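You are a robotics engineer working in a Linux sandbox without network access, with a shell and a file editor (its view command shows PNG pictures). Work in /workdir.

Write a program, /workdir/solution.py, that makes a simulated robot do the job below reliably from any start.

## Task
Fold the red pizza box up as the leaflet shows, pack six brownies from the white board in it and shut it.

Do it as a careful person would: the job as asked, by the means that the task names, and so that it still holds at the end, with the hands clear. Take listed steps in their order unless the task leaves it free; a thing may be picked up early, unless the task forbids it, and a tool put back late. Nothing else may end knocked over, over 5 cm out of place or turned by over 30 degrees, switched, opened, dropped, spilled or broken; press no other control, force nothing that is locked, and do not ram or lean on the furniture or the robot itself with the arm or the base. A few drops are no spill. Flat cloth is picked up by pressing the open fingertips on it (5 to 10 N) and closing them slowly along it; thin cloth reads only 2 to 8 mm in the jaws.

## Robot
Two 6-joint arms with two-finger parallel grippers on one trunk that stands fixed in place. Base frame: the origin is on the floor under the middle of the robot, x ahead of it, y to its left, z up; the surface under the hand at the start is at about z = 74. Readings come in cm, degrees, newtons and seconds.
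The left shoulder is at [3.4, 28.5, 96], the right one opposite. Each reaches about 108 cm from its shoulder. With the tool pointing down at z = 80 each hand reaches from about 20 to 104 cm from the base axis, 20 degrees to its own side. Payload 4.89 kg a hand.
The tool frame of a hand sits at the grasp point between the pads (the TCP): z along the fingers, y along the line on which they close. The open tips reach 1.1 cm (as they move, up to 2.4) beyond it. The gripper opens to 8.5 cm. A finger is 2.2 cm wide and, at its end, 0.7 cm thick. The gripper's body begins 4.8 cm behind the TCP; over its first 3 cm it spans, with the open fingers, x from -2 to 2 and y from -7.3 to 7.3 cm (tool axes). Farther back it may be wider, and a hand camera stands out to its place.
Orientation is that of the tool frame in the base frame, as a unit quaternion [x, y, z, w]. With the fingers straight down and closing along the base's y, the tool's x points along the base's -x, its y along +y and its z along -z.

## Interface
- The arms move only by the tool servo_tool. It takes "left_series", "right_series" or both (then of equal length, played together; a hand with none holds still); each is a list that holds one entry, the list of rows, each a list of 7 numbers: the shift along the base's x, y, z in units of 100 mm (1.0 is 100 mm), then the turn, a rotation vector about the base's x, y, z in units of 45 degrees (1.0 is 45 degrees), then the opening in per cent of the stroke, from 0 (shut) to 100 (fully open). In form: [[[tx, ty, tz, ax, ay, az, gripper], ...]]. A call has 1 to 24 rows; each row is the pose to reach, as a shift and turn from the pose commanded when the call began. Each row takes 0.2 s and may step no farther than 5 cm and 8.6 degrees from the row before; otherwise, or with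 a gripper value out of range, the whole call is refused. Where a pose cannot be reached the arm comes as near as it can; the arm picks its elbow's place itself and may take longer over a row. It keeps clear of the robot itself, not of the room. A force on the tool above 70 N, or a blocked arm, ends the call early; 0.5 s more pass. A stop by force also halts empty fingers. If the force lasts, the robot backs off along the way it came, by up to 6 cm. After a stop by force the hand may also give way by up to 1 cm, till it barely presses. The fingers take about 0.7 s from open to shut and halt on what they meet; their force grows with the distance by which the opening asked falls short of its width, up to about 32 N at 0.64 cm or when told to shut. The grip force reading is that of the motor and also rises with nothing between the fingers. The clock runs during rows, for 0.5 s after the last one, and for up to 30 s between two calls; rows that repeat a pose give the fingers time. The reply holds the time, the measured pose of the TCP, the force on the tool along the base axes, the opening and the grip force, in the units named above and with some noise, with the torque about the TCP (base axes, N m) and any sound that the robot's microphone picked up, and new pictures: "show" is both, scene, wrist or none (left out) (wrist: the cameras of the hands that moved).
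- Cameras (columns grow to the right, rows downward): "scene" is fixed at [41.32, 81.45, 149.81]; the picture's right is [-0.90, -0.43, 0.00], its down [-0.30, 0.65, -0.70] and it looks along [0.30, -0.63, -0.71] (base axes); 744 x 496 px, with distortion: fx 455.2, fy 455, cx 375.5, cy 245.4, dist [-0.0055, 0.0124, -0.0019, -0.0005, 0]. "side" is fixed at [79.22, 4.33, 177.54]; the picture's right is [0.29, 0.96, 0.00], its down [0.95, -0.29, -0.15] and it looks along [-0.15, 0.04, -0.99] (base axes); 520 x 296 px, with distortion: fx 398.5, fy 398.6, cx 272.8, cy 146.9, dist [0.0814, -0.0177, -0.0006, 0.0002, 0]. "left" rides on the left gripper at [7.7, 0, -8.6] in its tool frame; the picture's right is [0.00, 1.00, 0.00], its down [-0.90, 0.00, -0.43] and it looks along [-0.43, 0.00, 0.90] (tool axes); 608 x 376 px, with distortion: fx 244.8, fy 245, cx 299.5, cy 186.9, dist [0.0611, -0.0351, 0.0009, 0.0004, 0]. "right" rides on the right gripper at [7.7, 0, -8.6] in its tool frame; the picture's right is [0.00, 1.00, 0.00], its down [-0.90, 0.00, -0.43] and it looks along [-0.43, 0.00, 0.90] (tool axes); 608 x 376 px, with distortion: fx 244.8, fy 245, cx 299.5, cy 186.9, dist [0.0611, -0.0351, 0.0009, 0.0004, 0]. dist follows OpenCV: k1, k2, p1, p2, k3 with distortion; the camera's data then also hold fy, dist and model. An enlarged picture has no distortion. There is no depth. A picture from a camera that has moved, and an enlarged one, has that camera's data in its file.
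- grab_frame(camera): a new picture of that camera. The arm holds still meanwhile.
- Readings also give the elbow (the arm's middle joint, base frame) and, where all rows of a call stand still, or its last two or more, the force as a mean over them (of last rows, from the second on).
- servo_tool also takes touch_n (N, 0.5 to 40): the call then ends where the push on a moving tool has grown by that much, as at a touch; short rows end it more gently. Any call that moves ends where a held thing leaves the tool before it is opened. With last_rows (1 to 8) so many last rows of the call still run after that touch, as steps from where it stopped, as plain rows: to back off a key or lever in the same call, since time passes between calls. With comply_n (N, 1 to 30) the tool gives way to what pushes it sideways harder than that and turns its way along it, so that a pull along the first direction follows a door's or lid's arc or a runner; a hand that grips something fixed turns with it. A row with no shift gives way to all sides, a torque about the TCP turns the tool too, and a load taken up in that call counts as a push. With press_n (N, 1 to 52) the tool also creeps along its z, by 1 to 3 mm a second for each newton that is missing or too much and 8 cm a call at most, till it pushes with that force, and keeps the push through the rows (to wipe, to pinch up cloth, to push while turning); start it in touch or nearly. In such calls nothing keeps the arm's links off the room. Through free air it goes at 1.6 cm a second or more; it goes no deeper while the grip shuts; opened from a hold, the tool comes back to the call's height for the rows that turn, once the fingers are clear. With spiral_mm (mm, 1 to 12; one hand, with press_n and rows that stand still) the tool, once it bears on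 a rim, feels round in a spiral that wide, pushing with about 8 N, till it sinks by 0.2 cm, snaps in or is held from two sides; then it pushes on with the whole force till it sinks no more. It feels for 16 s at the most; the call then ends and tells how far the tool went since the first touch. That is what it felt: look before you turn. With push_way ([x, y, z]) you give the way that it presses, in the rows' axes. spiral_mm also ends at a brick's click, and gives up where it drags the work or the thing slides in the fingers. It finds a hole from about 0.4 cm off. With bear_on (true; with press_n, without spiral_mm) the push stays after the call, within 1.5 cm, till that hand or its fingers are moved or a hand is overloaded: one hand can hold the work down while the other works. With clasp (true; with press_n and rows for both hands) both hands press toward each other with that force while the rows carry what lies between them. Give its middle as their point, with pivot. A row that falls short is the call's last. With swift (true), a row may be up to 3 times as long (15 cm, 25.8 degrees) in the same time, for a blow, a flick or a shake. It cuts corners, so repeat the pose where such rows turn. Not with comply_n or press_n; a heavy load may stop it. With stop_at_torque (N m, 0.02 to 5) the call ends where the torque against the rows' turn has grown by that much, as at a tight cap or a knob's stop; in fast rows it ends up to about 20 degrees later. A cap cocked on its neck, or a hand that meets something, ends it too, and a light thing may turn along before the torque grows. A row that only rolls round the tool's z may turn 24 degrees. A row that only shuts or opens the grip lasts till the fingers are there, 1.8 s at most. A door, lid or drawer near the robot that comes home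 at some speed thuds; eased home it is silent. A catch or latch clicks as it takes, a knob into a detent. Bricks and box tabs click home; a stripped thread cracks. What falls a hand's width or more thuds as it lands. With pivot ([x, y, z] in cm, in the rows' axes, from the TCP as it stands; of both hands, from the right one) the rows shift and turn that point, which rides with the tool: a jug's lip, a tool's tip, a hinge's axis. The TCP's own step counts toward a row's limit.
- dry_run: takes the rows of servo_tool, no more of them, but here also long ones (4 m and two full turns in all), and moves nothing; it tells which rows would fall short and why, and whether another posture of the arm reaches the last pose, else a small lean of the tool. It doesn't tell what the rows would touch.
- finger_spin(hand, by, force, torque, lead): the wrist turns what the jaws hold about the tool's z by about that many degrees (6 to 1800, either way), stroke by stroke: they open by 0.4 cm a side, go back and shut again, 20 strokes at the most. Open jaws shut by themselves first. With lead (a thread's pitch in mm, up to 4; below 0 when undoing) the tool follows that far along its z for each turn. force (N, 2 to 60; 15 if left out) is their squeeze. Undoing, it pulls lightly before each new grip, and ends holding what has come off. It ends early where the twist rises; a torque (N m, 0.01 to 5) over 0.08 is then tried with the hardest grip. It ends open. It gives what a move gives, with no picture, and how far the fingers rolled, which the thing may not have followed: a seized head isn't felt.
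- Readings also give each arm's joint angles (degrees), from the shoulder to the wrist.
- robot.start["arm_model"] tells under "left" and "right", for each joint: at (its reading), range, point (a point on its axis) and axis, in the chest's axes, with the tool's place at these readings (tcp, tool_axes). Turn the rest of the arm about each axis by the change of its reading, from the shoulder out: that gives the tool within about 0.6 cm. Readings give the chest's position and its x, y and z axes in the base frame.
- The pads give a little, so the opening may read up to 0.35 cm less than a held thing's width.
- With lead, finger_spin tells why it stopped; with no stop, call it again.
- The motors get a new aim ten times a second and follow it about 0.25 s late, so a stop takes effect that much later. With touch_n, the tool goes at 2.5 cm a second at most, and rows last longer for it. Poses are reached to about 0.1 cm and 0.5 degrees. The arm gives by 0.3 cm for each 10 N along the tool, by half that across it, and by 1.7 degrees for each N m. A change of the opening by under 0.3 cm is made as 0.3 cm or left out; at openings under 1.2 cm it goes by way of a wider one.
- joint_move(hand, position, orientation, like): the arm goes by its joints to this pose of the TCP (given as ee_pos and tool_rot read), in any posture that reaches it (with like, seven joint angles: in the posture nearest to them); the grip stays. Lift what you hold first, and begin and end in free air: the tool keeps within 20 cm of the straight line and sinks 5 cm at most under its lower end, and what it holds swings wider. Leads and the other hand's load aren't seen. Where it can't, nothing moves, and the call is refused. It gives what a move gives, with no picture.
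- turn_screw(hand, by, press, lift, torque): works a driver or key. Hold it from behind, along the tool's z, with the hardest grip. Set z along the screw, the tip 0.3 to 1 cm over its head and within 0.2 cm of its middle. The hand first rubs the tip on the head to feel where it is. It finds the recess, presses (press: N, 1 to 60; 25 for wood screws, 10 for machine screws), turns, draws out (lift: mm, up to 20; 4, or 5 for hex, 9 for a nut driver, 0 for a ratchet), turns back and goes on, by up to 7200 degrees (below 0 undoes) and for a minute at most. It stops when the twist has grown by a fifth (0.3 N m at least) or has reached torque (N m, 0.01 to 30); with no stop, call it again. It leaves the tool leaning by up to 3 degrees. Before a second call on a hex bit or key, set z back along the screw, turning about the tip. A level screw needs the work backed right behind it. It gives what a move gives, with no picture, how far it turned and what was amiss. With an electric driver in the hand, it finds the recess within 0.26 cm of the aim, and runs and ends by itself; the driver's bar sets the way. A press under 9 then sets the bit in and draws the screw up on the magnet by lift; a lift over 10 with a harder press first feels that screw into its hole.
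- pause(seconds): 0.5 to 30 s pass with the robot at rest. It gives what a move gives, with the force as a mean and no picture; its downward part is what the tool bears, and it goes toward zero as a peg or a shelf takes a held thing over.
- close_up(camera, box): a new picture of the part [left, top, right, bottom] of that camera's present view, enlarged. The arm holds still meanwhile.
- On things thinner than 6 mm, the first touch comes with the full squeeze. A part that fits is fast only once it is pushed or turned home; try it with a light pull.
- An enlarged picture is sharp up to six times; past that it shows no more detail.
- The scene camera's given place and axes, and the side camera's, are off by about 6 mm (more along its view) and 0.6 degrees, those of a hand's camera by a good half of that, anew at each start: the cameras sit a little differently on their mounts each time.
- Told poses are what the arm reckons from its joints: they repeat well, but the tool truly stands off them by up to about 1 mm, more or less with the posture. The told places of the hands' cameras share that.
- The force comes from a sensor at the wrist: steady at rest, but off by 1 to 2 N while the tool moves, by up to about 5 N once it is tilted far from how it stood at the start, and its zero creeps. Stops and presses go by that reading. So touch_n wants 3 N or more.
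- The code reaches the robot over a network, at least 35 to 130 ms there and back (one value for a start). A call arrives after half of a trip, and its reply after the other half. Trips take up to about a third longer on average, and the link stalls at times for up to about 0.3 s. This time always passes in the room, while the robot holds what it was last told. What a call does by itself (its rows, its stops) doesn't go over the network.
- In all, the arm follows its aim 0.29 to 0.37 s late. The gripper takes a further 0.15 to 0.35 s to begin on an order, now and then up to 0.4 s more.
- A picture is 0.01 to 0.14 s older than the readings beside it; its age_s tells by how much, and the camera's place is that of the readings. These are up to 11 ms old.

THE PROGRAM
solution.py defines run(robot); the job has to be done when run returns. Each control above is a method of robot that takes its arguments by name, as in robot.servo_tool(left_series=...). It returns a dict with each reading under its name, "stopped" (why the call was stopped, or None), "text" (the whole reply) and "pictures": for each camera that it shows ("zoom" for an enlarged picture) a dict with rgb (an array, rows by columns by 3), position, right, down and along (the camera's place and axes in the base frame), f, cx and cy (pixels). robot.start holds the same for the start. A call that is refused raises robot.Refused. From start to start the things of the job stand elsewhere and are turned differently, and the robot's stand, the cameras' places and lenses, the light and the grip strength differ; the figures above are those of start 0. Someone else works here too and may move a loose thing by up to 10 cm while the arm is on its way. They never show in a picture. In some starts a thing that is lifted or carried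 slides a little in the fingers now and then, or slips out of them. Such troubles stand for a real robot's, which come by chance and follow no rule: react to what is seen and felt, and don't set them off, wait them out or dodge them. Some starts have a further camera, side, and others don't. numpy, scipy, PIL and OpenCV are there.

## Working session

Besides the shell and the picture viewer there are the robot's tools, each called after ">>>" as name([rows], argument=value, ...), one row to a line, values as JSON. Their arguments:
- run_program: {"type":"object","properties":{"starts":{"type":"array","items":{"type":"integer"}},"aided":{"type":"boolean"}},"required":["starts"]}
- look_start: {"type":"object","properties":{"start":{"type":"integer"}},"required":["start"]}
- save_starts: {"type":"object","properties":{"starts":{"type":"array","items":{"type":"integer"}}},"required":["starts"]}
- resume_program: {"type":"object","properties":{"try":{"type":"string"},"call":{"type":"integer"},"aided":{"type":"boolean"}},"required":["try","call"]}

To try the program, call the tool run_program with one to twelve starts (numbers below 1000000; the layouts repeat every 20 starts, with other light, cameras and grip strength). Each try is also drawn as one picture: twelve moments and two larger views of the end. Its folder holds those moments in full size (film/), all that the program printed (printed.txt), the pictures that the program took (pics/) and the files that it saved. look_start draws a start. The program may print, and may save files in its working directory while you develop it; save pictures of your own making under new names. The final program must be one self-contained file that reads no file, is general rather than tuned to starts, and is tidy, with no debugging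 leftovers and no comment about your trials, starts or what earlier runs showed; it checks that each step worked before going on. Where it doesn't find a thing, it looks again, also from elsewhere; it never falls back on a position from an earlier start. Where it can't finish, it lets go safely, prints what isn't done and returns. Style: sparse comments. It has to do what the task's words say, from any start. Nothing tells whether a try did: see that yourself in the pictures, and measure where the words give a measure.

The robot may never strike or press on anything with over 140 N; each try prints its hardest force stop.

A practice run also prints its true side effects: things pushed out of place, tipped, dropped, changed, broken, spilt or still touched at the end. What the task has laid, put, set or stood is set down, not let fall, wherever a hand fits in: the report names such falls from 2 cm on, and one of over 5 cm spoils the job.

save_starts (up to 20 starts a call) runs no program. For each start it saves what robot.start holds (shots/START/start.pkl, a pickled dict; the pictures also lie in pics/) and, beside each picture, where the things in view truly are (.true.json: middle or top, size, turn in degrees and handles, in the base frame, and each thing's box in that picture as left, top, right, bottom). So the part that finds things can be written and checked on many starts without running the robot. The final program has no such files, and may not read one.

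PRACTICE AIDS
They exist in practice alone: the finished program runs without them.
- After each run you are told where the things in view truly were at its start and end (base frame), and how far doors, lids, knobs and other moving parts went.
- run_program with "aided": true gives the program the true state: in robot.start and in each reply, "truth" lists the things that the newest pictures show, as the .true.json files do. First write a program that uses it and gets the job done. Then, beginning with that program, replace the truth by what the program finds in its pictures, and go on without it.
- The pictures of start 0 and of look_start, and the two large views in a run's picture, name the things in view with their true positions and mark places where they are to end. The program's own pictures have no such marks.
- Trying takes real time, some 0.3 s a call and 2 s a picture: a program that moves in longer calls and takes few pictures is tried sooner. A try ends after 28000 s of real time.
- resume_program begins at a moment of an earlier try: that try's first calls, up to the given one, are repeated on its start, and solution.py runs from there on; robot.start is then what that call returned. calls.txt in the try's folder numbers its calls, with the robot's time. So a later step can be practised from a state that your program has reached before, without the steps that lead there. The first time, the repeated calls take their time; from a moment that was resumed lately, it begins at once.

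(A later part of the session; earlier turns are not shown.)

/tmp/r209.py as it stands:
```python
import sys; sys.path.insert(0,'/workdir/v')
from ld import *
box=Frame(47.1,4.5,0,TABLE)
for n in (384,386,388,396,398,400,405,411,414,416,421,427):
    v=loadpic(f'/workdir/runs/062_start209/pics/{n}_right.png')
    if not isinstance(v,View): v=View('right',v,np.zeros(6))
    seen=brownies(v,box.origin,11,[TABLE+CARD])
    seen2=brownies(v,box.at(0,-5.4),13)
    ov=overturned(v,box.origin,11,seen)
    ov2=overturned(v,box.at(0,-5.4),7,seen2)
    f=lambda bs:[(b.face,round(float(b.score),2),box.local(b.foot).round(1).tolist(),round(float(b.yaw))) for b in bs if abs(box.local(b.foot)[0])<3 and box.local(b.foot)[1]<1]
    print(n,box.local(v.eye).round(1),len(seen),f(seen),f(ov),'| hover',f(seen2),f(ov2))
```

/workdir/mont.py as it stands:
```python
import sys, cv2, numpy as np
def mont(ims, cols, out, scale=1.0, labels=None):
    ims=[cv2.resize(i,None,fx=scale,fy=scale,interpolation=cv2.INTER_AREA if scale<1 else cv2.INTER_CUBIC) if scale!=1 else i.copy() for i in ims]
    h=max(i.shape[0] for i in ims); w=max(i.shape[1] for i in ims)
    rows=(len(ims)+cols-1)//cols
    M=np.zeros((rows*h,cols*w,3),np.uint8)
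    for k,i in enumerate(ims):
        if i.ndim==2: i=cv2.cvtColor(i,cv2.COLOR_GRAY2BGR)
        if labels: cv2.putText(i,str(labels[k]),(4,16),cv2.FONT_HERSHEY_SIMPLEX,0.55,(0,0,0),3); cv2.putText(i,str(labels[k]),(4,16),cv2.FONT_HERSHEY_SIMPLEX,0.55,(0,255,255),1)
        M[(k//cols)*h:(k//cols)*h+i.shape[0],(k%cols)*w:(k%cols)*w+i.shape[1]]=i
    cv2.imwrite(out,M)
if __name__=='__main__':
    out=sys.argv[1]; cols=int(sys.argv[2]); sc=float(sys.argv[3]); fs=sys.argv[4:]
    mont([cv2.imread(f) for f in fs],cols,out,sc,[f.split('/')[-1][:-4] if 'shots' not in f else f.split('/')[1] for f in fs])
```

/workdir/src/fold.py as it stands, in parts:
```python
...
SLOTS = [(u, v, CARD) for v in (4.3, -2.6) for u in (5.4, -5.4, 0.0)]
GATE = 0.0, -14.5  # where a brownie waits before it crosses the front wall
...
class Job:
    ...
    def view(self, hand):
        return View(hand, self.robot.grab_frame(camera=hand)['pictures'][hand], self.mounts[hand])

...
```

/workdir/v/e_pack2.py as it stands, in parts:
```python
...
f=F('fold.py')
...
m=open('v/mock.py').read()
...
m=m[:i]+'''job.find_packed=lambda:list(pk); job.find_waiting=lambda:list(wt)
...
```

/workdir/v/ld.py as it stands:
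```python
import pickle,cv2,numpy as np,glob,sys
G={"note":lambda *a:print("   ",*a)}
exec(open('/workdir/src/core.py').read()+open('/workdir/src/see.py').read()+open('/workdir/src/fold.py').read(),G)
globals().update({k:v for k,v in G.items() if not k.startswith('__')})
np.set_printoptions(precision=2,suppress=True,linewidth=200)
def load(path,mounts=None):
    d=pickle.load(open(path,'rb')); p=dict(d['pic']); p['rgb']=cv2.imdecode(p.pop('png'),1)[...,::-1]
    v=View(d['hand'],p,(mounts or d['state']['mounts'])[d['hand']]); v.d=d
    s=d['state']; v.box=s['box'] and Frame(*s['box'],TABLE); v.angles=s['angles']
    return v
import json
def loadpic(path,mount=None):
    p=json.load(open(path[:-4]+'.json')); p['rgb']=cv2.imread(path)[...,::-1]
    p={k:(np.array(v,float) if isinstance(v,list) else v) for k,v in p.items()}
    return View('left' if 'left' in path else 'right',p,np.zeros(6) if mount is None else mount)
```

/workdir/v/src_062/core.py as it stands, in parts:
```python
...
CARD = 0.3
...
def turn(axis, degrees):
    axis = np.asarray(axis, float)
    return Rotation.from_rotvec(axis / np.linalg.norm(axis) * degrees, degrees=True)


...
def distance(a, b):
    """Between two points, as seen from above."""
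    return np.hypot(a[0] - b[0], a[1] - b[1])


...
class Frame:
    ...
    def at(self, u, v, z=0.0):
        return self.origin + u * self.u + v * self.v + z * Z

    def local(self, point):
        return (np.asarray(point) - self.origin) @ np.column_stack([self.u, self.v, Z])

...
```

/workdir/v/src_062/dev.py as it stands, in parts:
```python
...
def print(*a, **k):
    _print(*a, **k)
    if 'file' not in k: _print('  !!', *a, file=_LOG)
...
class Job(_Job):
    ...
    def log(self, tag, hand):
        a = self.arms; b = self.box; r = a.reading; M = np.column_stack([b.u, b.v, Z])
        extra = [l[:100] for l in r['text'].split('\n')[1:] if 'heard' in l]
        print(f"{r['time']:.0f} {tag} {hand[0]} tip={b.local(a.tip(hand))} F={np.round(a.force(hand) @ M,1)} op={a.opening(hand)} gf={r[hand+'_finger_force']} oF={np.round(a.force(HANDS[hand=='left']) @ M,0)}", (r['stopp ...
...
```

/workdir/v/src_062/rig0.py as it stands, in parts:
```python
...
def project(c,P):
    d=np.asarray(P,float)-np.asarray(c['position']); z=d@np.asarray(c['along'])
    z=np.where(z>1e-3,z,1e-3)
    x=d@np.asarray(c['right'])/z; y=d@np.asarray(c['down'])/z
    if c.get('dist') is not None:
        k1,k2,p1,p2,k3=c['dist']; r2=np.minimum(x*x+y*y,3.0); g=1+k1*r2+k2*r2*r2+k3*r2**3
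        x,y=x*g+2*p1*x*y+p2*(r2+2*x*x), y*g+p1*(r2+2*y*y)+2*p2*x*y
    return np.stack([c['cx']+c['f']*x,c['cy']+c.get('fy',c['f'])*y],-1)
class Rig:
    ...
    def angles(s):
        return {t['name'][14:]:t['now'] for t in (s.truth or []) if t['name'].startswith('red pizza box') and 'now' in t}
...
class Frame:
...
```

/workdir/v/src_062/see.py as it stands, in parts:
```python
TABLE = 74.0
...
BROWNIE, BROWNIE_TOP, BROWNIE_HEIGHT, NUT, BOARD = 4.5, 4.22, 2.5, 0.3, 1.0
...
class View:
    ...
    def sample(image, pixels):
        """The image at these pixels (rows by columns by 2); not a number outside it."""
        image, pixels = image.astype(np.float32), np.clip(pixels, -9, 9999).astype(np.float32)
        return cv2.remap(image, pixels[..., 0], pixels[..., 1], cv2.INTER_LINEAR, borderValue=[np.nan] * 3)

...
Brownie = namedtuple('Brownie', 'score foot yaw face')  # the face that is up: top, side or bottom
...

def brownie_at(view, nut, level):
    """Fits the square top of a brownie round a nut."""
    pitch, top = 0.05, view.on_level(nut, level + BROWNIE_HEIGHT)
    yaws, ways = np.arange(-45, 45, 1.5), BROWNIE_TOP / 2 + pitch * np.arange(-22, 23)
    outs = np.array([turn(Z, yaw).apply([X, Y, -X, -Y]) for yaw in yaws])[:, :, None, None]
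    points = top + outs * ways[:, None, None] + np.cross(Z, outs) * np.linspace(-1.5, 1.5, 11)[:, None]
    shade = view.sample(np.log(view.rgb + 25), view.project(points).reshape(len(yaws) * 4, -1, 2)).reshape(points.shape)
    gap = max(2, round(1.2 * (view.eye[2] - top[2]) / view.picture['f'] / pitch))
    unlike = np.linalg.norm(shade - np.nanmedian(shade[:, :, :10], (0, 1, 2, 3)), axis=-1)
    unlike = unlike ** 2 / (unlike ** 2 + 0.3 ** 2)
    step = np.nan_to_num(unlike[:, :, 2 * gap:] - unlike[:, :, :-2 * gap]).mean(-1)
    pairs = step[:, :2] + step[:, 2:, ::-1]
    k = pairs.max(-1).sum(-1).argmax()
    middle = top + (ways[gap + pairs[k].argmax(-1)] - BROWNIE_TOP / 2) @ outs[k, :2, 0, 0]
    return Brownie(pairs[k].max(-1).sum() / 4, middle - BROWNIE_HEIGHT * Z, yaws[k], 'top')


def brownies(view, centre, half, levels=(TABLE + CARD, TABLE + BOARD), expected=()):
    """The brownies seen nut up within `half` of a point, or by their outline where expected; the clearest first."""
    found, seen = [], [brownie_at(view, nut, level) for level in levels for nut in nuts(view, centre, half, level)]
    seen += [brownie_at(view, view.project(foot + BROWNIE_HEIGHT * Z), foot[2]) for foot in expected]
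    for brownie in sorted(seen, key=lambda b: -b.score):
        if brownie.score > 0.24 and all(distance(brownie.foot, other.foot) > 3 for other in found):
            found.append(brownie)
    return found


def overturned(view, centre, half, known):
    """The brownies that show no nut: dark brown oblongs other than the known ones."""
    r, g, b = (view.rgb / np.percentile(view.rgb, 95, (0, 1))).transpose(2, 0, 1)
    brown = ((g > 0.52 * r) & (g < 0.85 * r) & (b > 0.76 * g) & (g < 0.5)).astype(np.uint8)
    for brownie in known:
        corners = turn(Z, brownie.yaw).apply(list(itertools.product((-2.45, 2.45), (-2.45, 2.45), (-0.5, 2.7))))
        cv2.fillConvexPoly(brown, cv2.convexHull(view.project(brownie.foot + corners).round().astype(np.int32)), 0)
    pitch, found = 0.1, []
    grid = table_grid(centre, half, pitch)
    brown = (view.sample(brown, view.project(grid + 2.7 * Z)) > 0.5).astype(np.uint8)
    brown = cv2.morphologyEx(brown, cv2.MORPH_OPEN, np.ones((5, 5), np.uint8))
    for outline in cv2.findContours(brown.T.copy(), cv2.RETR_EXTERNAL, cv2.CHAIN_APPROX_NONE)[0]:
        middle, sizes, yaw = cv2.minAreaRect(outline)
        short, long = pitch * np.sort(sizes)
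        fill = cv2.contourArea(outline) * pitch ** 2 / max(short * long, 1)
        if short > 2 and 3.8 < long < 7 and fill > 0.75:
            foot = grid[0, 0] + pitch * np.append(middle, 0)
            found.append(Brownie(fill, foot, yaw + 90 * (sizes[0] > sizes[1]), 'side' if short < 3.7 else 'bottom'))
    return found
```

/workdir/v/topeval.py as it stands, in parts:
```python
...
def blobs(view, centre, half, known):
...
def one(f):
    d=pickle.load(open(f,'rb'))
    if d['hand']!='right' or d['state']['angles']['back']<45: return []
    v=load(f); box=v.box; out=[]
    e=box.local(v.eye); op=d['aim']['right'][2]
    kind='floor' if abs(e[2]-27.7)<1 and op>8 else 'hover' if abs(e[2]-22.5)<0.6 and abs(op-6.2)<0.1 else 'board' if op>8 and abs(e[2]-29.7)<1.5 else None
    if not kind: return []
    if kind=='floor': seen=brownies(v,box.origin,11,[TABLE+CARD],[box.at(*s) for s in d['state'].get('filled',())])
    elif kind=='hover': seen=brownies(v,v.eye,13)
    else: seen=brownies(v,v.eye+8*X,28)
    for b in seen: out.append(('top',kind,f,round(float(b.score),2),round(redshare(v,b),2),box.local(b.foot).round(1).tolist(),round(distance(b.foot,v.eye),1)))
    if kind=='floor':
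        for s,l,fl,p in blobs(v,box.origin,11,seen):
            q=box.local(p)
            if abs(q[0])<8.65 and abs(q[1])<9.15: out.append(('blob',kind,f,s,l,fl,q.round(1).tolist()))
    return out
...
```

```bash
cd /workdir && sed -i "s/\['back'\]<45/['back']<15/; s/Pool(4)/Pool(2)/" v/topeval.py && time python3 v/topeval.py 2>&1 | grep -v Warn | tail -70
```

```text
floor 762 score pct [0.33 0.39 0.43 0.58] red pct [0. 0. 0. 0.]
  low 048_start22/view050.pkl (0.33, 0.0, [-5.5, 4.0, 0.3], np.float64(12.5))
  low 048_start36/view055.pkl (0.34, 0.0, [5.1, 4.1, 0.3], np.float64(19.2))
  low 052_start42/view050.pkl (0.36, 0.0, [-5.2, 4.0, 0.3], np.float64(13.0))
  low 048_start36/view047.pkl (0.37, 0.0, [5.1, 4.0, 0.3], np.float64(19.1))
  low 048_start21/view051.pkl (0.38, 0.0, [-5.3, 3.9, 0.3], np.float64(12.6))
  red 047_start13/view001.pkl (0.74, 0.0, [5.3, -2.6, 0.3], np.float64(15.9))
  red 047_start13/view001.pkl (0.73, 0.0, [-0.0, 4.1, 0.3], np.float64(15.4))
  red 047_start13/view001.pkl (0.7, 0.0, [5.3, 4.1, 0.3], np.float64(19.1))
  red 047_start13/view001.pkl (0.62, 0.0, [-5.3, 4.2, 0.3], np.float64(12.8))
  red 047_start13/view008.pkl (0.76, 0.0, [0.0, 4.2, 0.3], np.float64(15.5))
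  red 047_start13/view008.pkl (0.73, 0.0, [5.3, -2.6, 0.3], np.float64(16.0))
hover 155 score pct [0.36 0.44 0.47 0.55] red pct [0. 0. 0. 0.]
  low 048_start36/view073.pkl (0.36, 0.0, [0.1, -14.7, 1.0], np.float64(2.1))
  low 054_start104/view066.pkl (0.43, 0.0, [1.1, -15.4, 0.3], np.float64(1.4))
  low 052_start24/view039.pkl (0.44, 0.0, [1.7, -20.5, 1.0], np.float64(1.9))
  low 048_start20/view041.pkl (0.46, 0.0, [0.5, -23.9, 1.0], np.float64(1.8))
  low 048_start20/view068.pkl (0.46, 0.0, [3.8, -29.6, 1.0], np.float64(1.9))
  red 048_start20/view039.pkl (0.49, 0.0, [2.3, -21.4, 1.0], np.float64(1.8))
  red 048_start20/view041.pkl (0.46, 0.0, [0.5, -23.9, 1.0], np.float64(1.8))
  red 048_start20/view044.pkl (0.53, 0.0, [0.6, -23.9, 1.0], np.float64(1.9))
  red 048_start20/view052.pkl (0.6, 0.0, [-5.6, -22.9, 1.0], np.float64(1.8))
  red 048_start20/view060.pkl (0.54, 0.0, [10.1, -20.1, 1.0], np.float64(2.2))
  red 048_start20/view068.pkl (0.46, 0.0, [3.8, -29.6, 1.0], np.float64(1.9))
board 699 score pct [0.24 0.3  0.45 0.62] red pct [0.   0.   0.   0.53]
  low 052_start29/view080.pkl (0.24, 0.0, [5.5, 3.3, 0.3], np.float64(29.3))
  low 052_start28/view056.pkl (0.25, 0.16, [5.2, 0.6, 1.0], np.float64(27.8))
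  low 048_start33/view078.pkl (0.26, 0.0, [5.2, 2.4, 1.0], np.float64(30.0))
  low 052_start24/view070.pkl (0.27, 0.37, [-4.6, 1.1, 1.0], np.float64(27.8))
  low 052_start40/view060.pkl (0.27, 0.53, [-1.0, 2.0, 0.3], np.float64(27.8))
  red 052_start40/view060.pkl (0.27, 0.53, [-1.0, 2.0, 0.3], np.float64(27.8))
  red 052_start24/view070.pkl (0.27, 0.37, [-4.6, 1.1, 1.0], np.float64(27.8))
  red 052_start28/view064.pkl (0.29, 0.17, [5.2, 0.4, 1.0], np.float64(27.9))
  red 052_start28/view072.pkl (0.3, 0.17, [5.2, 0.7, 1.0], np.float64(28.0))
  red 052_start28/view056.pkl (0.25, 0.16, [5.2, 0.6, 1.0], np.float64(27.8))
  red 048_start20/view038.pkl (0.66, 0.0, [11.7, -28.0, 0.3], np.float64(14.6))
blob 047_start13/view001.pkl (np.float64(2.5), np.float64(5.1), np.float64(0.9), [-7.8, -2.2, 0.3])
blob 047_start13/view001.pkl (np.float64(4.6), np.float64(4.7), np.float64(0.93), [-3.1, -3.8, 0.3])
blob 047_start13/view008.pkl (np.float64(4.6), np.float64(4.7), np.float64(0.93), [-3.0, -3.8, 0.3])
real	0m59.960s
user	1m52.447s
sys	0m4.518s
```

```bash
cd /workdir && cat > v/topeval2.py <<'E'
import sys; sys.path.insert(0,'/workdir/v')
from ld import *
from topeval import blobs
from multiprocessing import Pool
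def uneven(view,b):
    ring=[(x,y,0) for x in np.linspace(-1.7,1.7,9) for y in np.linspace(-1.7,1.7,9) if max(abs(x),abs(y))>1.2]
    pts=b.foot+BROWNIE_HEIGHT*Z+turn(Z,b.yaw).apply(ring)
    s=view.sample(np.log(view.rgb+25),view.project(pts)[None])[0]
    d=np.linalg.norm(s-np.nanmedian(s,0),axis=1)
    return [round(float(np.mean(d>t)),2) for t in (0.3,0.45,0.6)]
def one(f):
    d=pickle.load(open(f,'rb'))
    if d['hand']!='right' or d['state']['angles']['back']<15: return []
    v=load(f); box=v.box; out=[]
    e=box.local(v.eye); op=d['aim']['right'][2]
    kind='floor' if abs(e[2]-27.7)<1 and op>8 else 'hover' if abs(e[2]-22.5)<0.6 and abs(op-6.2)<0.1 else 'board' if op>8 and abs(e[2]-30)<1.5 else None
    if not kind: return []
    if kind=='floor': seen=brownies(v,box.origin,11,[TABLE+CARD],[box.at(*s) for s in d['state'].get('filled',())])
    elif kind=='hover': seen=brownies(v,v.eye,13)
    else: seen=brownies(v,v.eye+8*X,28)
    for b in seen: out.append(('top',kind,f,round(float(b.score),2),uneven(v,b),box.local(b.foot).round(1).tolist(),round(float(distance(b.foot,v.eye)),1)))
    if kind=='board':
        board,gate=d['state']['board'],box.at(*GATE)
        for s,l,fl,p in blobs(v,(board+gate)/2,18,seen):
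            q=box.local(p)
            if not(abs(q[0])<8.65 and abs(q[1])<9.15) and min(distance(p,x) for x in (board,gate))<12 and s>1.8 and 3.5<l<7.5: out.append(('blob',kind,f,float(s),float(l),float(fl),q.round(1).tolist()))
    return out
if __name__=='__main__':
    box=Frame(47.1,4.5,0,TABLE)
    for n in (398,414):
        v=loadpic(f'/workdir/runs/062_start209/pics/{n}_right.png')
        for b in brownies(v,box.at(0,-5.4),13)+brownies(v,box.origin,11,[TABLE+CARD]): print(n,round(b.score,2),box.local(b.foot).round(1),uneven(v,b))
    fs=[f for r in ('047','048','050','052','054') for f in sorted(glob.glob(f'/workdir/runs/{r}_start*/view*.pkl'))]
    with Pool(2) as p: R=[x for o in p.map(one,fs,8) for x in o]
    for kind in ('floor','hover','board'):
        T=[r for r in R if r[0]=='top' and r[1]==kind]
        if kind=='hover': T=[r for r in T if r[6]<4]
        if kind=='board': T=[r for r in T if r[5][1]<-10]
        print(kind,len(T),'score pct',np.percentile([r[3] for r in T],[0,1,5,50]),'uneven pct',np.percentile([r[4] for r in T],[50,95,99,100],axis=0).T.tolist())
        for r in sorted(T,key=lambda r:-r[4][1])[:4]: print('  uneven',r[2][14:],r[3:])
    for r in R:
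        if r[0]=='blob': print('blob',r[2][14:],r[3:])
E
time python3 v/topeval2.py 2>&1 | grep -v Warn | tail -70
```

```text
398 0.73 [-4.6 -2.8  1. ] [0.0, 0.0, 0.0]
398 0.64 [ 5.7 -2.9  1. ] [0.02, 0.0, 0.0]
398 0.59 [0.6 3.7 1. ] [0.05, 0.0, 0.0]
398 0.55 [5.8 3.7 1. ] [0.0, 0.0, 0.0]
398 0.55 [-4.5  3.8  1. ] [0.04, 0.0, 0.0]
398 0.25 [-0.4 -4.8  1. ] [0.3, 0.11, 0.0]
398 0.6 [-4.7 -2.6  0.3] [0.0, 0.0, 0.0]
398 0.52 [-4.7  4.1  0.3] [0.02, 0.0, 0.0]
398 0.46 [ 5.9 -2.7  0.3] [0.0, 0.0, 0.0]
398 0.41 [0.6 4.  0.3] [0.04, 0.0, 0.0]
398 0.4 [5.9 4.1 0.3] [0.04, 0.0, 0.0]
398 0.26 [ 0.2 -4.8  0.3] [0.43, 0.21, 0.11]
414 0.72 [-4.6 -2.8  1. ] [0.0, 0.0, 0.0]
414 0.62 [ 5.7 -2.9  1. ] [0.02, 0.0, 0.0]
414 0.6 [0.6 3.7 1. ] [0.04, 0.0, 0.0]
414 0.56 [-4.5  3.8  1. ] [0.07, 0.05, 0.0]
414 0.55 [5.8 3.8 1. ] [0.07, 0.02, 0.0]
414 0.61 [-4.7 -2.6  0.3] [0.0, 0.0, 0.0]
414 0.5 [-4.7  4.2  0.3] [0.07, 0.04, 0.0]
414 0.46 [ 5.9 -2.7  0.3] [0.0, 0.0, 0.0]
414 0.41 [0.6 4.1 0.3] [0.0, 0.0, 0.0]
414 0.38 [5.9 4.1 0.3] [0.02, 0.0, 0.0]
414 0.25 [ 0.2 -4.7  0.3] [0.46, 0.25, 0.12]
floor 762 score pct [0.33 0.39 0.43 0.58] uneven pct [[0.0, 0.09, 0.17559999999999945, 0.39], [0.0, 0.02, 0.07, 0.23], [0.0, 0.0, 0.04, 0.09]]
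  uneven 048_start20/view050.pkl (0.4, [0.39, 0.23, 0.09], [5.1, 4.2, 0.3], 19.5)
  uneven 048_start20/view090.pkl (0.44, [0.36, 0.23, 0.07], [5.1, 4.1, 0.3], 19.4)
  uneven 048_start20/view066.pkl (0.42, [0.38, 0.21, 0.07], [5.2, 4.1, 0.3], 19.5)
  uneven 048_start20/view074.pkl (0.46, [0.38, 0.21, 0.04], [5.1, 4.0, 0.3], 19.3)
hover 155 score pct [0.36 0.44 0.47 0.55] uneven pct [[0.04, 0.09, 0.12920000000000018, 0.14], [0.0, 0.02, 0.04, 0.07], [0.0, 0.0, 0.00920000000000016, 0.02]]
  uneven 048_start38/view039.pkl (0.47, [0.14, 0.07, 0.02], [-0.3, -19.3, 1.0], 2.1)
  uneven 048_start25/view036.pkl (0.46, [0.07, 0.04, 0.02], [1.0, -21.3, 1.0], 1.8)
  uneven 048_start27/view078.pkl (0.52, [0.04, 0.04, 0.0], [16.8, -29.7, 1.0], 1.6)
  uneven 048_start36/view097.pkl (0.49, [0.04, 0.04, 0.0], [7.5, -30.4, 1.0], 1.9)
board 588 score pct [0.25 0.44 0.52 0.63] uneven pct [[0.0, 0.05, 0.11, 0.62], [0.0, 0.0, 0.02, 0.52], [0.0, 0.0, 0.0, 0.45]]
  uneven 047_start13/view025.pkl (0.25, [0.62, 0.52, 0.45], [4.7, -22.7, 0.3], 8.1)
  uneven 047_start13/view017.pkl (0.25, [0.46, 0.43, 0.43], [6.3, -22.9, 1.0], 9.5)
  uneven 048_start38/view038.pkl (0.67, [0.07, 0.04, 0.02], [-0.4, -19.5, 1.0], 12.9)
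  uneven 047_start13/view009.pkl (0.66, [0.04, 0.02, 0.0], [-2.5, -20.6, 1.0], 5.8)
real	1m4.320s
user	1m59.424s
sys	0m4.765s
```

```bash
cd /workdir && cat > v/topeval3.py <<'E'
import sys; sys.path.insert(0,'/workdir/v')
from ld import *
from multiprocessing import Pool
src=open('/workdir/src/see.py').read()
a=src.index('def brownie_at'); b=src.index('def brownies')
exec(src[a:b].replace("yaws[k], 'top')","yaws[k], float(np.nan_to_num(unlike[k, :, :10]).mean()))"),G)
def one(f):
    d=pickle.load(open(f,'rb'))
    if d['hand']!='right' or d['state']['angles']['back']<15: return []
    v=load(f); box=v.box; out=[]
    e=box.local(v.eye); op=d['aim']['right'][2]
    kind='floor' if abs(e[2]-27.7)<1 and op>8 else 'hover' if abs(e[2]-22.5)<0.6 and abs(op-6.2)<0.1 else 'board' if op>8 and abs(e[2]-30)<1.5 else None
    if not kind: return []
    if kind=='floor': seen=brownies(v,box.origin,11,[TABLE+CARD],[box.at(*s) for s in d['state'].get('filled',())])
    elif kind=='hover': seen=brownies(v,v.eye,13)
    else: seen=brownies(v,v.eye+8*X,28)
    return [('top',kind,f,round(float(b.score),2),round(b.face,2),box.local(b.foot).round(1).tolist(),round(float(distance(b.foot,v.eye)),1)) for b in seen]
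if __name__=='__main__':
    box=Frame(47.1,4.5,0,TABLE)
    for n in (398,414):
        v=loadpic(f'/workdir/runs/062_start209/pics/{n}_right.png')
        for b in brownies(v,box.at(0,-5.4),13)+brownies(v,box.origin,11,[TABLE+CARD]): print(n,round(b.score,2),box.local(b.foot).round(1),round(b.face,2))
    fs=[f for r in ('047','048','050','052','054') for f in sorted(glob.glob(f'/workdir/runs/{r}_start*/view*.pkl'))]
    with Pool(2) as p: R=[x for o in p.map(one,fs,8) for x in o]
    for kind in ('floor','hover','board'):
        T=[r for r in R if r[0]=='top' and r[1]==kind]
        if kind=='hover': T=[r for r in T if r[6]<9]
        if kind=='board': T=[r for r in T if r[5][1]<-10]
        print(kind,len(T),'uneven pct',np.percentile([r[4] for r in T],[50,95,99,100]))
        for r in sorted(T,key=lambda r:r[3]-0.3*r[4])[:6]: print('  low',r[2][14:],r[3:])
E
time python3 v/topeval3.py 2>&1 | grep -v Warn | tail -70
```

```text
398 0.73 [-4.6 -2.8  1. ] 0.04
398 0.64 [ 5.7 -2.9  1. ] 0.08
398 0.59 [0.6 3.7 1. ] 0.08
398 0.55 [5.8 3.7 1. ] 0.09
398 0.55 [-4.5  3.8  1. ] 0.11
398 0.25 [-0.4 -4.8  1. ] 0.46
398 0.6 [-4.7 -2.6  0.3] 0.04
398 0.52 [-4.7  4.1  0.3] 0.11
398 0.46 [ 5.9 -2.7  0.3] 0.08
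398 0.41 [0.6 4.  0.3] 0.08
398 0.4 [5.9 4.1 0.3] 0.09
398 0.26 [ 0.2 -4.8  0.3] 0.43
414 0.72 [-4.6 -2.8  1. ] 0.03
414 0.62 [ 5.7 -2.9  1. ] 0.08
414 0.6 [0.6 3.7 1. ] 0.09
414 0.56 [-4.5  3.8  1. ] 0.14
414 0.55 [5.8 3.8 1. ] 0.11
414 0.61 [-4.7 -2.6  0.3] 0.03
414 0.5 [-4.7  4.2  0.3] 0.14
414 0.46 [ 5.9 -2.7  0.3] 0.08
414 0.41 [0.6 4.1 0.3] 0.09
414 0.38 [5.9 4.1 0.3] 0.1
414 0.25 [ 0.2 -4.7  0.3] 0.4
floor 762 uneven pct [0.08 0.18 0.26 0.48]
  low 048_start20/view050.pkl (0.4, 0.48, [5.1, 4.2, 0.3], 19.5)
  low 048_start36/view055.pkl (0.34, 0.24, [5.1, 4.1, 0.3], 19.2)
  low 048_start20/view058.pkl (0.42, 0.47, [5.1, 4.2, 0.3], 19.4)
  low 048_start20/view066.pkl (0.42, 0.47, [5.2, 4.1, 0.3], 19.5)
  low 048_start20/view091.pkl (0.43, 0.46, [5.2, 4.0, 0.3], 19.4)
  low 048_start22/view050.pkl (0.33, 0.11, [-5.5, 4.0, 0.3], 12.5)
hover 242 uneven pct [0.08 0.16 0.18 0.2 ]
  low 052_start28/view057.pkl (0.29, 0.08, [-3.8, -28.7, 1.0], 4.6)
  low 048_start36/view073.pkl (0.36, 0.13, [0.1, -14.7, 1.0], 2.1)
  low 054_start104/view066.pkl (0.43, 0.14, [1.1, -15.4, 0.3], 1.4)
  low 048_start20/view041.pkl (0.46, 0.17, [0.5, -23.9, 1.0], 1.8)
  low 052_start24/view039.pkl (0.44, 0.08, [1.7, -20.5, 1.0], 1.9)
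  low 048_start25/view036.pkl (0.46, 0.12, [1.0, -21.3, 1.0], 1.8)
board 588 uneven pct [0.06 0.14 0.17 0.74]
  low 047_start13/view017.pkl (0.25, 0.74, [6.3, -22.9, 1.0], 9.5)
  low 047_start13/view025.pkl (0.25, 0.74, [4.7, -22.7, 0.3], 8.1)
  low 054_start104/view065.pkl (0.31, 0.23, [1.3, -15.4, 1.0], 10.7)
  low 048_start36/view064.pkl (0.44, 0.14, [0.1, -14.7, 0.3], 13.0)
  low 048_start36/view072.pkl (0.44, 0.13, [0.2, -14.6, 0.3], 13.0)
  low 052_start54/view036.pkl (0.42, 0.06, [-3.6, -35.7, 1.0], 3.0)
real	1m2.523s
user	1m55.988s
sys	0m4.639s
```

```bash
cd /workdir && cat > v/topeval4.py <<'E'
import sys; sys.path.insert(0,'/workdir/v')
from ld import *
from multiprocessing import Pool
src=open('/workdir/src/see.py').read()
a=src.index('def brownie_at'); b=src.index('def overturned')
exec(src[a:b].replace("pairs[k].max(-1).sum() / 4,","pairs[k].max(-1).sum() / 4 - 0.3 * np.nan_to_num(unlike[k, :, :10]).mean(),").replace('> 0.24','> 0.1'),G)
brownies=G['brownies']
def one(f):
    d=pickle.load(open(f,'rb'))
    if d['hand']!='right' or d['state']['angles']['back']<15: return []
    v=load(f); box=v.box; out=[]
    e=box.local(v.eye); op=d['aim']['right'][2]
    kind='floor' if abs(e[2]-27.7)<1 and op>8 else 'hover' if abs(e[2]-22.5)<0.6 and abs(op-6.2)<0.1 else 'board' if op>8 and abs(e[2]-30)<1.5 else None
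    if not kind: return []
    if kind=='floor': seen=brownies(v,box.origin,11,[TABLE+CARD],[box.at(*s) for s in SLOTS])
    elif kind=='hover': seen=brownies(v,v.eye,13)
    else: seen=brownies(v,v.eye+8*X,28)
    return [(kind,f[14:],round(float(b.score),2),box.local(b.foot).round(1).tolist(),round(float(distance(b.foot,v.eye)),1),len(d['state'].get('filled',()))) for b in seen if b.score<0.3]
if __name__=='__main__':
    fs=[f for r in ('047','048','050','052','054') for f in sorted(glob.glob(f'/workdir/runs/{r}_start*/view*.pkl'))]
    with Pool(2) as p: R=[x for o in p.map(one,fs,8) for x in o]
    for kind in ('floor','hover','board'):
        T=sorted([r for r in R if r[0]==kind and (kind!='board' or r[3][1]<-10)],key=lambda r:-r[2])
        print(kind,len(T))
        for r in T[:22]: print('  ',r[1:])
E
time python3 v/topeval4.py 2>&1 | grep -v Warn | tail -70
```

```text
floor 17
   ('048_start20/view091.pkl', 0.3, [5.2, 4.0, 0.3], 19.4, 6)
   ('048_start20/view058.pkl', 0.28, [5.1, 4.2, 0.3], 19.4, 2)
   ('048_start20/view066.pkl', 0.28, [5.2, 4.1, 0.3], 19.5, 3)
   ('048_start20/view050.pkl', 0.26, [5.1, 4.2, 0.3], 19.5, 1)
   ('048_start36/view055.pkl', 0.26, [5.1, 4.1, 0.3], 19.2, 2)
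   ('054_start105/view074.pkl', 0.18, [-0.9, -1.6, 0.3], 10.8, 5)
   ('052_start54/view075.pkl', 0.17, [-1.0, -1.7, 0.3], 10.8, 5)
   ('047_start13/view041.pkl', 0.15, [-0.9, -1.7, 0.3], 10.7, 5)
   ('052_start29/view079.pkl', 0.14, [-1.0, -1.7, 0.3], 11.1, 5)
   ('048_start34/view050.pkl', 0.13, [-0.9, 5.3, 0.3], 15.8, 2)
   ('048_start34/view074.pkl', 0.13, [-1.0, -1.7, 0.3], 10.6, 5)
   ('052_start24/view077.pkl', 0.12, [-0.9, -1.8, 0.3], 11.1, 5)
   ('052_start42/view079.pkl', 0.12, [-1.0, -1.7, 0.3], 11.0, 5)
   ('052_start54/view051.pkl', 0.11, [-1.0, 5.2, 0.3], 16.0, 2)
   ('052_start56/view081.pkl', 0.11, [-1.0, -1.8, 0.3], 11.0, 5)
   ('047_start13/view032.pkl', 0.1, [-1.0, -1.7, 0.3], 10.6, 5)
   ('048_start21/view081.pkl', 0.1, [0.0, -3.6, 0.3], 10.6, 5)
hover 8
   ('052_start28/view057.pkl', 0.27, [-3.8, -28.7, 1.0], 4.6, 1)
   ('048_start25/view036.pkl', 0.2, [12.6, -32.3, 1.0], 17.2, 0)
   ('054_start104/view074.pkl', 0.15, [28.9, -24.1, 1.0], 13.3, 4)
   ('052_start24/view047.pkl', 0.14, [7.2, -34.9, 0.3], 12.9, 1)
   ('048_start25/view036.pkl', 0.13, [11.8, -18.1, 0.3], 13.0, 0)
   ('052_start30/view066.pkl', 0.13, [18.3, -17.9, 1.0], 16.3, 3)
   ('052_start24/view047.pkl', 0.12, [14.6, -35.6, 1.0], 15.3, 1)
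   ('048_start20/view041.pkl', 0.11, [11.8, -11.2, 1.0], 15.6, 0)
board 2
   ('054_start104/view065.pkl', 0.24, [1.3, -15.4, 1.0], 10.7, 3)
   ('048_start38/view078.pkl', 0.11, [24.0, -29.7, 0.3], 34.0, 5)
real	1m15.879s
user	2m18.706s
sys	0m5.363s
```

```bash
cd /workdir && python3 - <<'E'
s=open('src/see.py').read()
s=s.replace("""    return Brownie(pairs[k].max(-1).sum() / 4, middle - BROWNIE_HEIGHT * Z, yaws[k], 'top')
""","""    patchy = np.nan_to_num(unlike[k, :, :10]).mean()  # as round the nut of one that lies on its side
    return Brownie(pairs[k].max(-1).sum() / 4 - 0.3 * patchy, middle - BROWNIE_HEIGHT * Z, yaws[k], 'top')
""")
s=s.replace("brownie.score > 0.24","brownie.score > 0.22").replace("fill > 0.75","fill > 0.6")
open('src/see.py','w').write(s)
E
python3 /tmp/r209.py; python3 - <<'E'
import sys; sys.path.insert(0,'/workdir/v')
from ld import *
for n in (1,8,9,10,17,18,25,26):
    v=load(f'/workdir/runs/047_start13/view{n:03d}.pkl'); box=v.box
    seen=brownies(v,v.eye+8*X,28)
    print(n,box.local(v.eye).round(1),[(round(float(b.score),2),box.local(b.foot)[:2].round(1).tolist()) for b in seen if box.local(b.foot)[1]<0],'|',[(b.face,round(float(b.score),2),box.local(b.foot)[:2].round(1).tolist(),round(b.yaw)) for b in overturned(v,v.eye+5*X,18,seen)])
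E
```

```text
384 [-7.6 -2.6 18.1] 5 [] [] | hover [] []
386 [-7.5 -2.7 17.5] 5 [] [] | hover [] []
388 [-7.5 -2.7 15.6] 4 [] [] | hover [] []
396 [-9.6 -8.  27.8] 5 [] [('side', 0.78, [0.2, -6.0, 0.3], 90)] | hover [] [('side', 0.77, [0.2, -6.0, 0.3], 90)]
398 [ 0.3 -7.2 22.4] 5 [] [] | hover [] []
400 [-8.5 -4.4 17.6] 5 [] [] | hover [] [('side', 0.75, [0.5, -6.3, 0.3], 88)]
405 [-8.6 -4.5 12.2] 3 [] [] | hover [] []
411 [-9.6 -7.8 27.7] 5 [] [('side', 0.77, [0.2, -6.1, 0.3], 90)] | hover [] [('side', 0.77, [0.2, -6.1, 0.3], 90)]
414 [ 0.3 -7.2 22.5] 5 [] [] | hover [] []
416 [-7.8 -4.5 17.7] 5 [] [('side', 0.79, [0.5, -6.4, 0.3], 86)] | hover [] [('side', 0.79, [0.5, -6.4, 0.3], 86)]
421 [-7.9 -4.4 12.2] 3 [] [] | hover [] []
427 [-9.8 -7.8 27.7] 5 [] [('side', 0.76, [0.2, -6.0, 0.3], 90)] | hover [] [('side', 0.76, [0.2, -6.0, 0.3], 90)]
1 [-9.7 -7.8 28.5] [(0.72, [5.3, -2.6]), (0.25, [19.5, -28.9])] | [('side', 0.94, [-7.7, -2.3], 180), ('bottom', 0.93, [-3.1, -3.8], 180)]
8 [-9.8 -7.8 28.5] [(0.72, [5.4, -2.6]), (0.7, [-2.3, -20.6]), (0.23, [19.0, -28.5])] | [('bottom', 0.93, [-3.1, -3.8], 93)]
9 [ -2.6 -26.4  31.4] [(0.75, [5.2, -3.6]), (0.64, [-2.5, -20.6])] | []
10 [-4.8 -3.7 23.1] [(0.63, [5.4, -2.5]), (0.62, [-2.4, -20.2])] | [('bottom', 0.97, [-2.9, -3.7], 90)]
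17 [ -2.6 -26.5  31.4] [(0.74, [5.2, -3.6]), (0.64, [-2.5, -20.6])] | [('side', 0.9, [5.7, -22.2], 90)]
18 [ -4.3 -20.4  23.2] [(0.69, [5.4, -2.8]), (0.48, [-2.5, -20.5])] | [('side', 0.88, [5.9, -22.4], 90)]
25 [ -2.6 -26.4  31.5] [(0.73, [5.2, -3.5]), (0.7, [-5.2, -2.8])] | [('side', 0.93, [5.7, -22.0], 90)]
26 [  5.7 -23.6  23.3] [(0.42, [5.4, -2.9])] | [('side', 0.97, [5.2, -22.0], 90)]
```

```bash
cd /workdir && cat > /tmp/m.py <<'E'
import sys; sys.path.insert(0,'/workdir/v')
from ld import *
sys.path.insert(0,'/workdir')
from mont import mont
box=Frame(47.1,4.5,0,TABLE); ims=[]
for n in (398,396,384):
    view=loadpic(f'/workdir/runs/062_start209/pics/{n}_right.png')
    known=brownies(view,box.at(0,-5.4),13)
    w=np.percentile(view.rgb, 95, (0, 1))
    r, g, b = (view.rgb / w).transpose(2, 0, 1)
    brown = ((g > 0.52 * r) & (g < 0.85 * r) & (b > 0.76 * g) & (g < 0.5)).astype(np.uint8)
    im=view.picture['rgb'][...,::-1].copy(); m=im.copy(); m[brown>0]=(0,255,0)
    for brownie in known:
        corners = turn(Z, brownie.yaw).apply(list(itertools.product((-2.45, 2.45), (-2.45, 2.45), (-0.5, 2.7))))
        cv2.polylines(m,[cv2.convexHull(view.project(brownie.foot + corners).round().astype(np.int32))],True,(255,255,255))
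    p=view.project(box.at(0.2,-6.0,4.8)).round().astype(int); c=view.rgb[p[1]-3:p[1]+3,p[0]-3:p[0]+3].mean((0,1))
    print(n,w,c,c/w,(c/w)[1]/(c/w)[0],(c/w)[2]/(c/w)[1])
    ims+=[im,m]
mont(ims,2,'/tmp/m.png',1.3)
E
python3 /tmp/m.py
```

```text
398 [192.01 170.25 170.61] [83.49 67.3  63.68] [0.43 0.4  0.37] 0.9090927 0.94420713
396 [243.85 243.79 240.51] [81.67 63.59 59.42] [0.33 0.26 0.25] 0.7788317 0.9472894
384 [235.32 230.74 225.13] [74.   57.55 53.72] [0.31 0.25 0.24] 0.7930434 0.9566752
```

View /tmp/m.png

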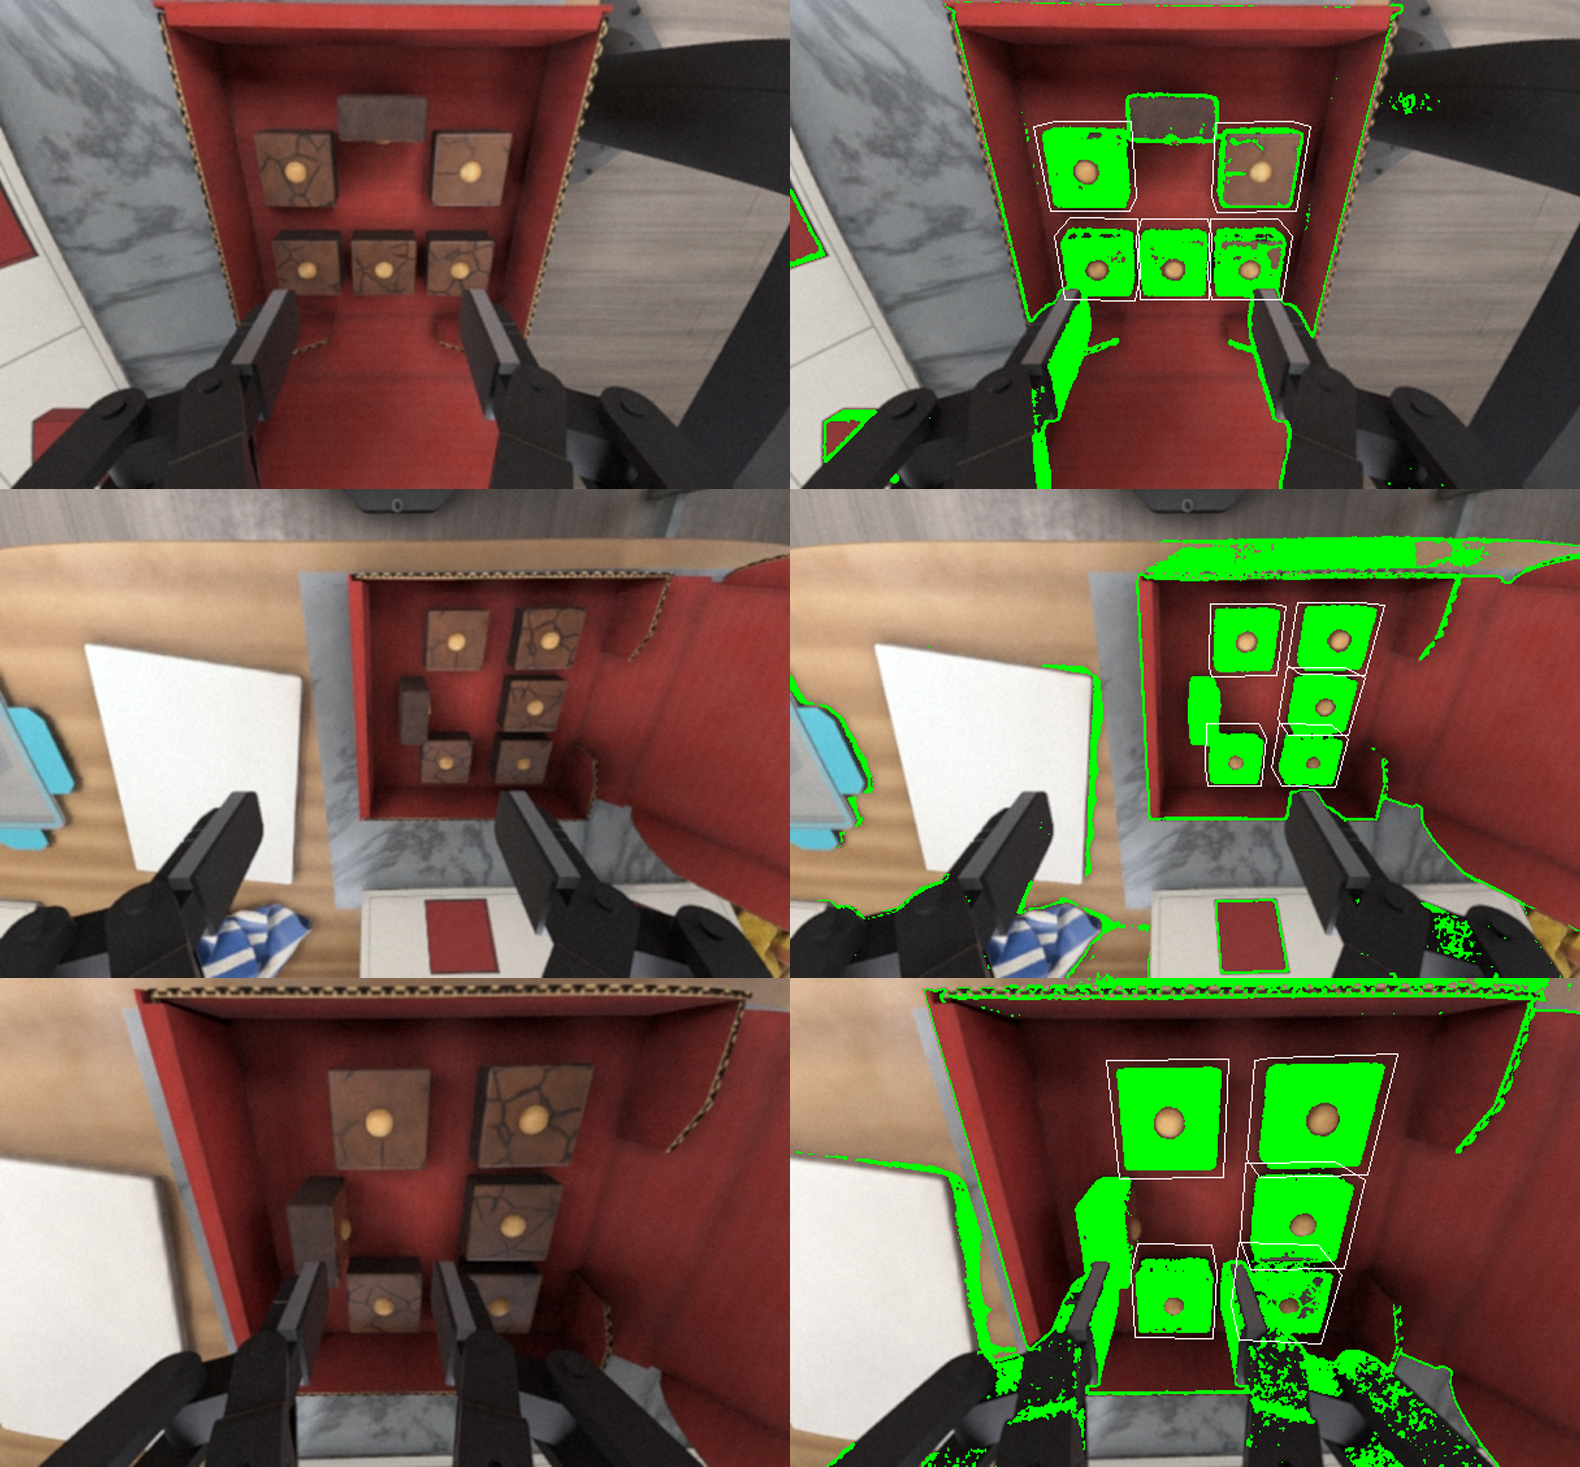

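```bash
cd /workdir && python3 - <<'E'
import sys; sys.path.insert(0,'/workdir/v')
from ld import *
for d in sorted(glob.glob('runs/048_start*')+glob.glob('runs/052_start*')):
    fs=sorted(glob.glob(d+'/view*.pkl'))
    v=load(fs[1]); w=np.percentile(v.rgb,95,(0,1)); w2=np.percentile(v.rgb,98,(0,1))
    out=[]
    for f in fs[30:50]:
        x=load(f); e=x.box.local(x.eye)
        if x.hand=='right' and x.angles['back']>15 and abs(e[2]-27.7)<1 and not out: out.append(np.percentile(x.rgb,95,(0,1)).round())
        if x.hand=='right' and x.angles['back']>15 and abs(e[2]-22.5)<0.6 and len(out)==1: out.append(np.percentile(x.rgb,95,(0,1)).round())
    print(d[5:],v.hand,w.round(),w2.round(),'|',*out)
E
```

```text
048_start20 right [255. 254. 246.] [255. 255. 254.] | [255. 255. 248.] [255. 255. 254.]
048_start21 right [210. 195. 186.] [229. 222. 209.] | [219. 203. 186.] [220. 203. 188.]
048_start22 right [230. 223. 220.] [242. 239. 234.] | [193. 185. 177.] [232. 226. 219.]
048_start23 right [255. 246. 237.] [255. 253. 248.] | [244. 231. 221.] [236. 222. 217.]
048_start25 right [226. 197. 179.] [235. 216. 197.] | [243. 218. 197.] [253. 230. 213.]
048_start27 right [217. 199. 201.] [226. 212. 216.] | [254. 227. 220.] [244. 235. 239.]
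048_start31 right [254. 217. 199.] [255. 240. 224.] | [254. 221. 202.] [255. 237. 218.]
048_start33 right [248. 245. 235.] [251. 253. 246.] | [244. 242. 231.] [244. 241. 235.]
048_start34 right [232. 214. 206.] [235. 224. 219.] | [230. 211. 200.] [244. 230. 221.]
048_start36 right [255. 254. 247.] [255. 255. 254.] | [249. 237. 219.] [239. 229. 217.]
048_start38 right [249. 230. 204.] [254. 238. 212.] | [254. 242. 213.] [240. 226. 202.]
048_start39 right [221. 205. 204.] [226. 219. 220.] | [218. 208. 204.] [225. 215. 215.]
052_start24 right [247. 218. 211.] [249. 236. 228.] | [247. 227. 221.] [253. 240. 233.]
052_start28 right [219. 203. 197.] [225. 215. 207.] | [227. 199. 185.] [254. 236. 224.]
052_start29 right [240. 202. 198.] [246. 223. 219.] | [230. 202. 200.] [224. 213. 209.]
052_start30 right [238. 229. 230.] [246. 246. 246.] | [232. 227. 226.] [243. 238. 241.]
052_start32 right [213. 199. 192.] [220. 209. 207.] | [247. 231. 227.] [241. 228. 222.]
052_start37 right [220. 213. 210.] [224. 227. 227.] | [231. 231. 230.] [244. 247. 247.]
052_start40 right [254. 229. 222.] [255. 246. 243.] | [254. 240. 234.]
052_start42 right [243. 223. 212.] [246. 238. 231.] | [231. 215. 206.] [242. 231. 222.]
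052_start53 right [254. 252. 253.] [255. 254. 255.] | [253. 240. 241.] [254. 250. 253.]
052_start54 right [242. 228. 212.] [245. 234. 225.] | [229. 217. 204.]
052_start56 right [254. 242. 238.] [255. 252. 247.] | [248. 232. 226.] [254. 248. 243.]
052_start58 right [251. 232. 211.] [255. 245. 221.] | [254. 232. 207.] [239. 218. 199.]
```

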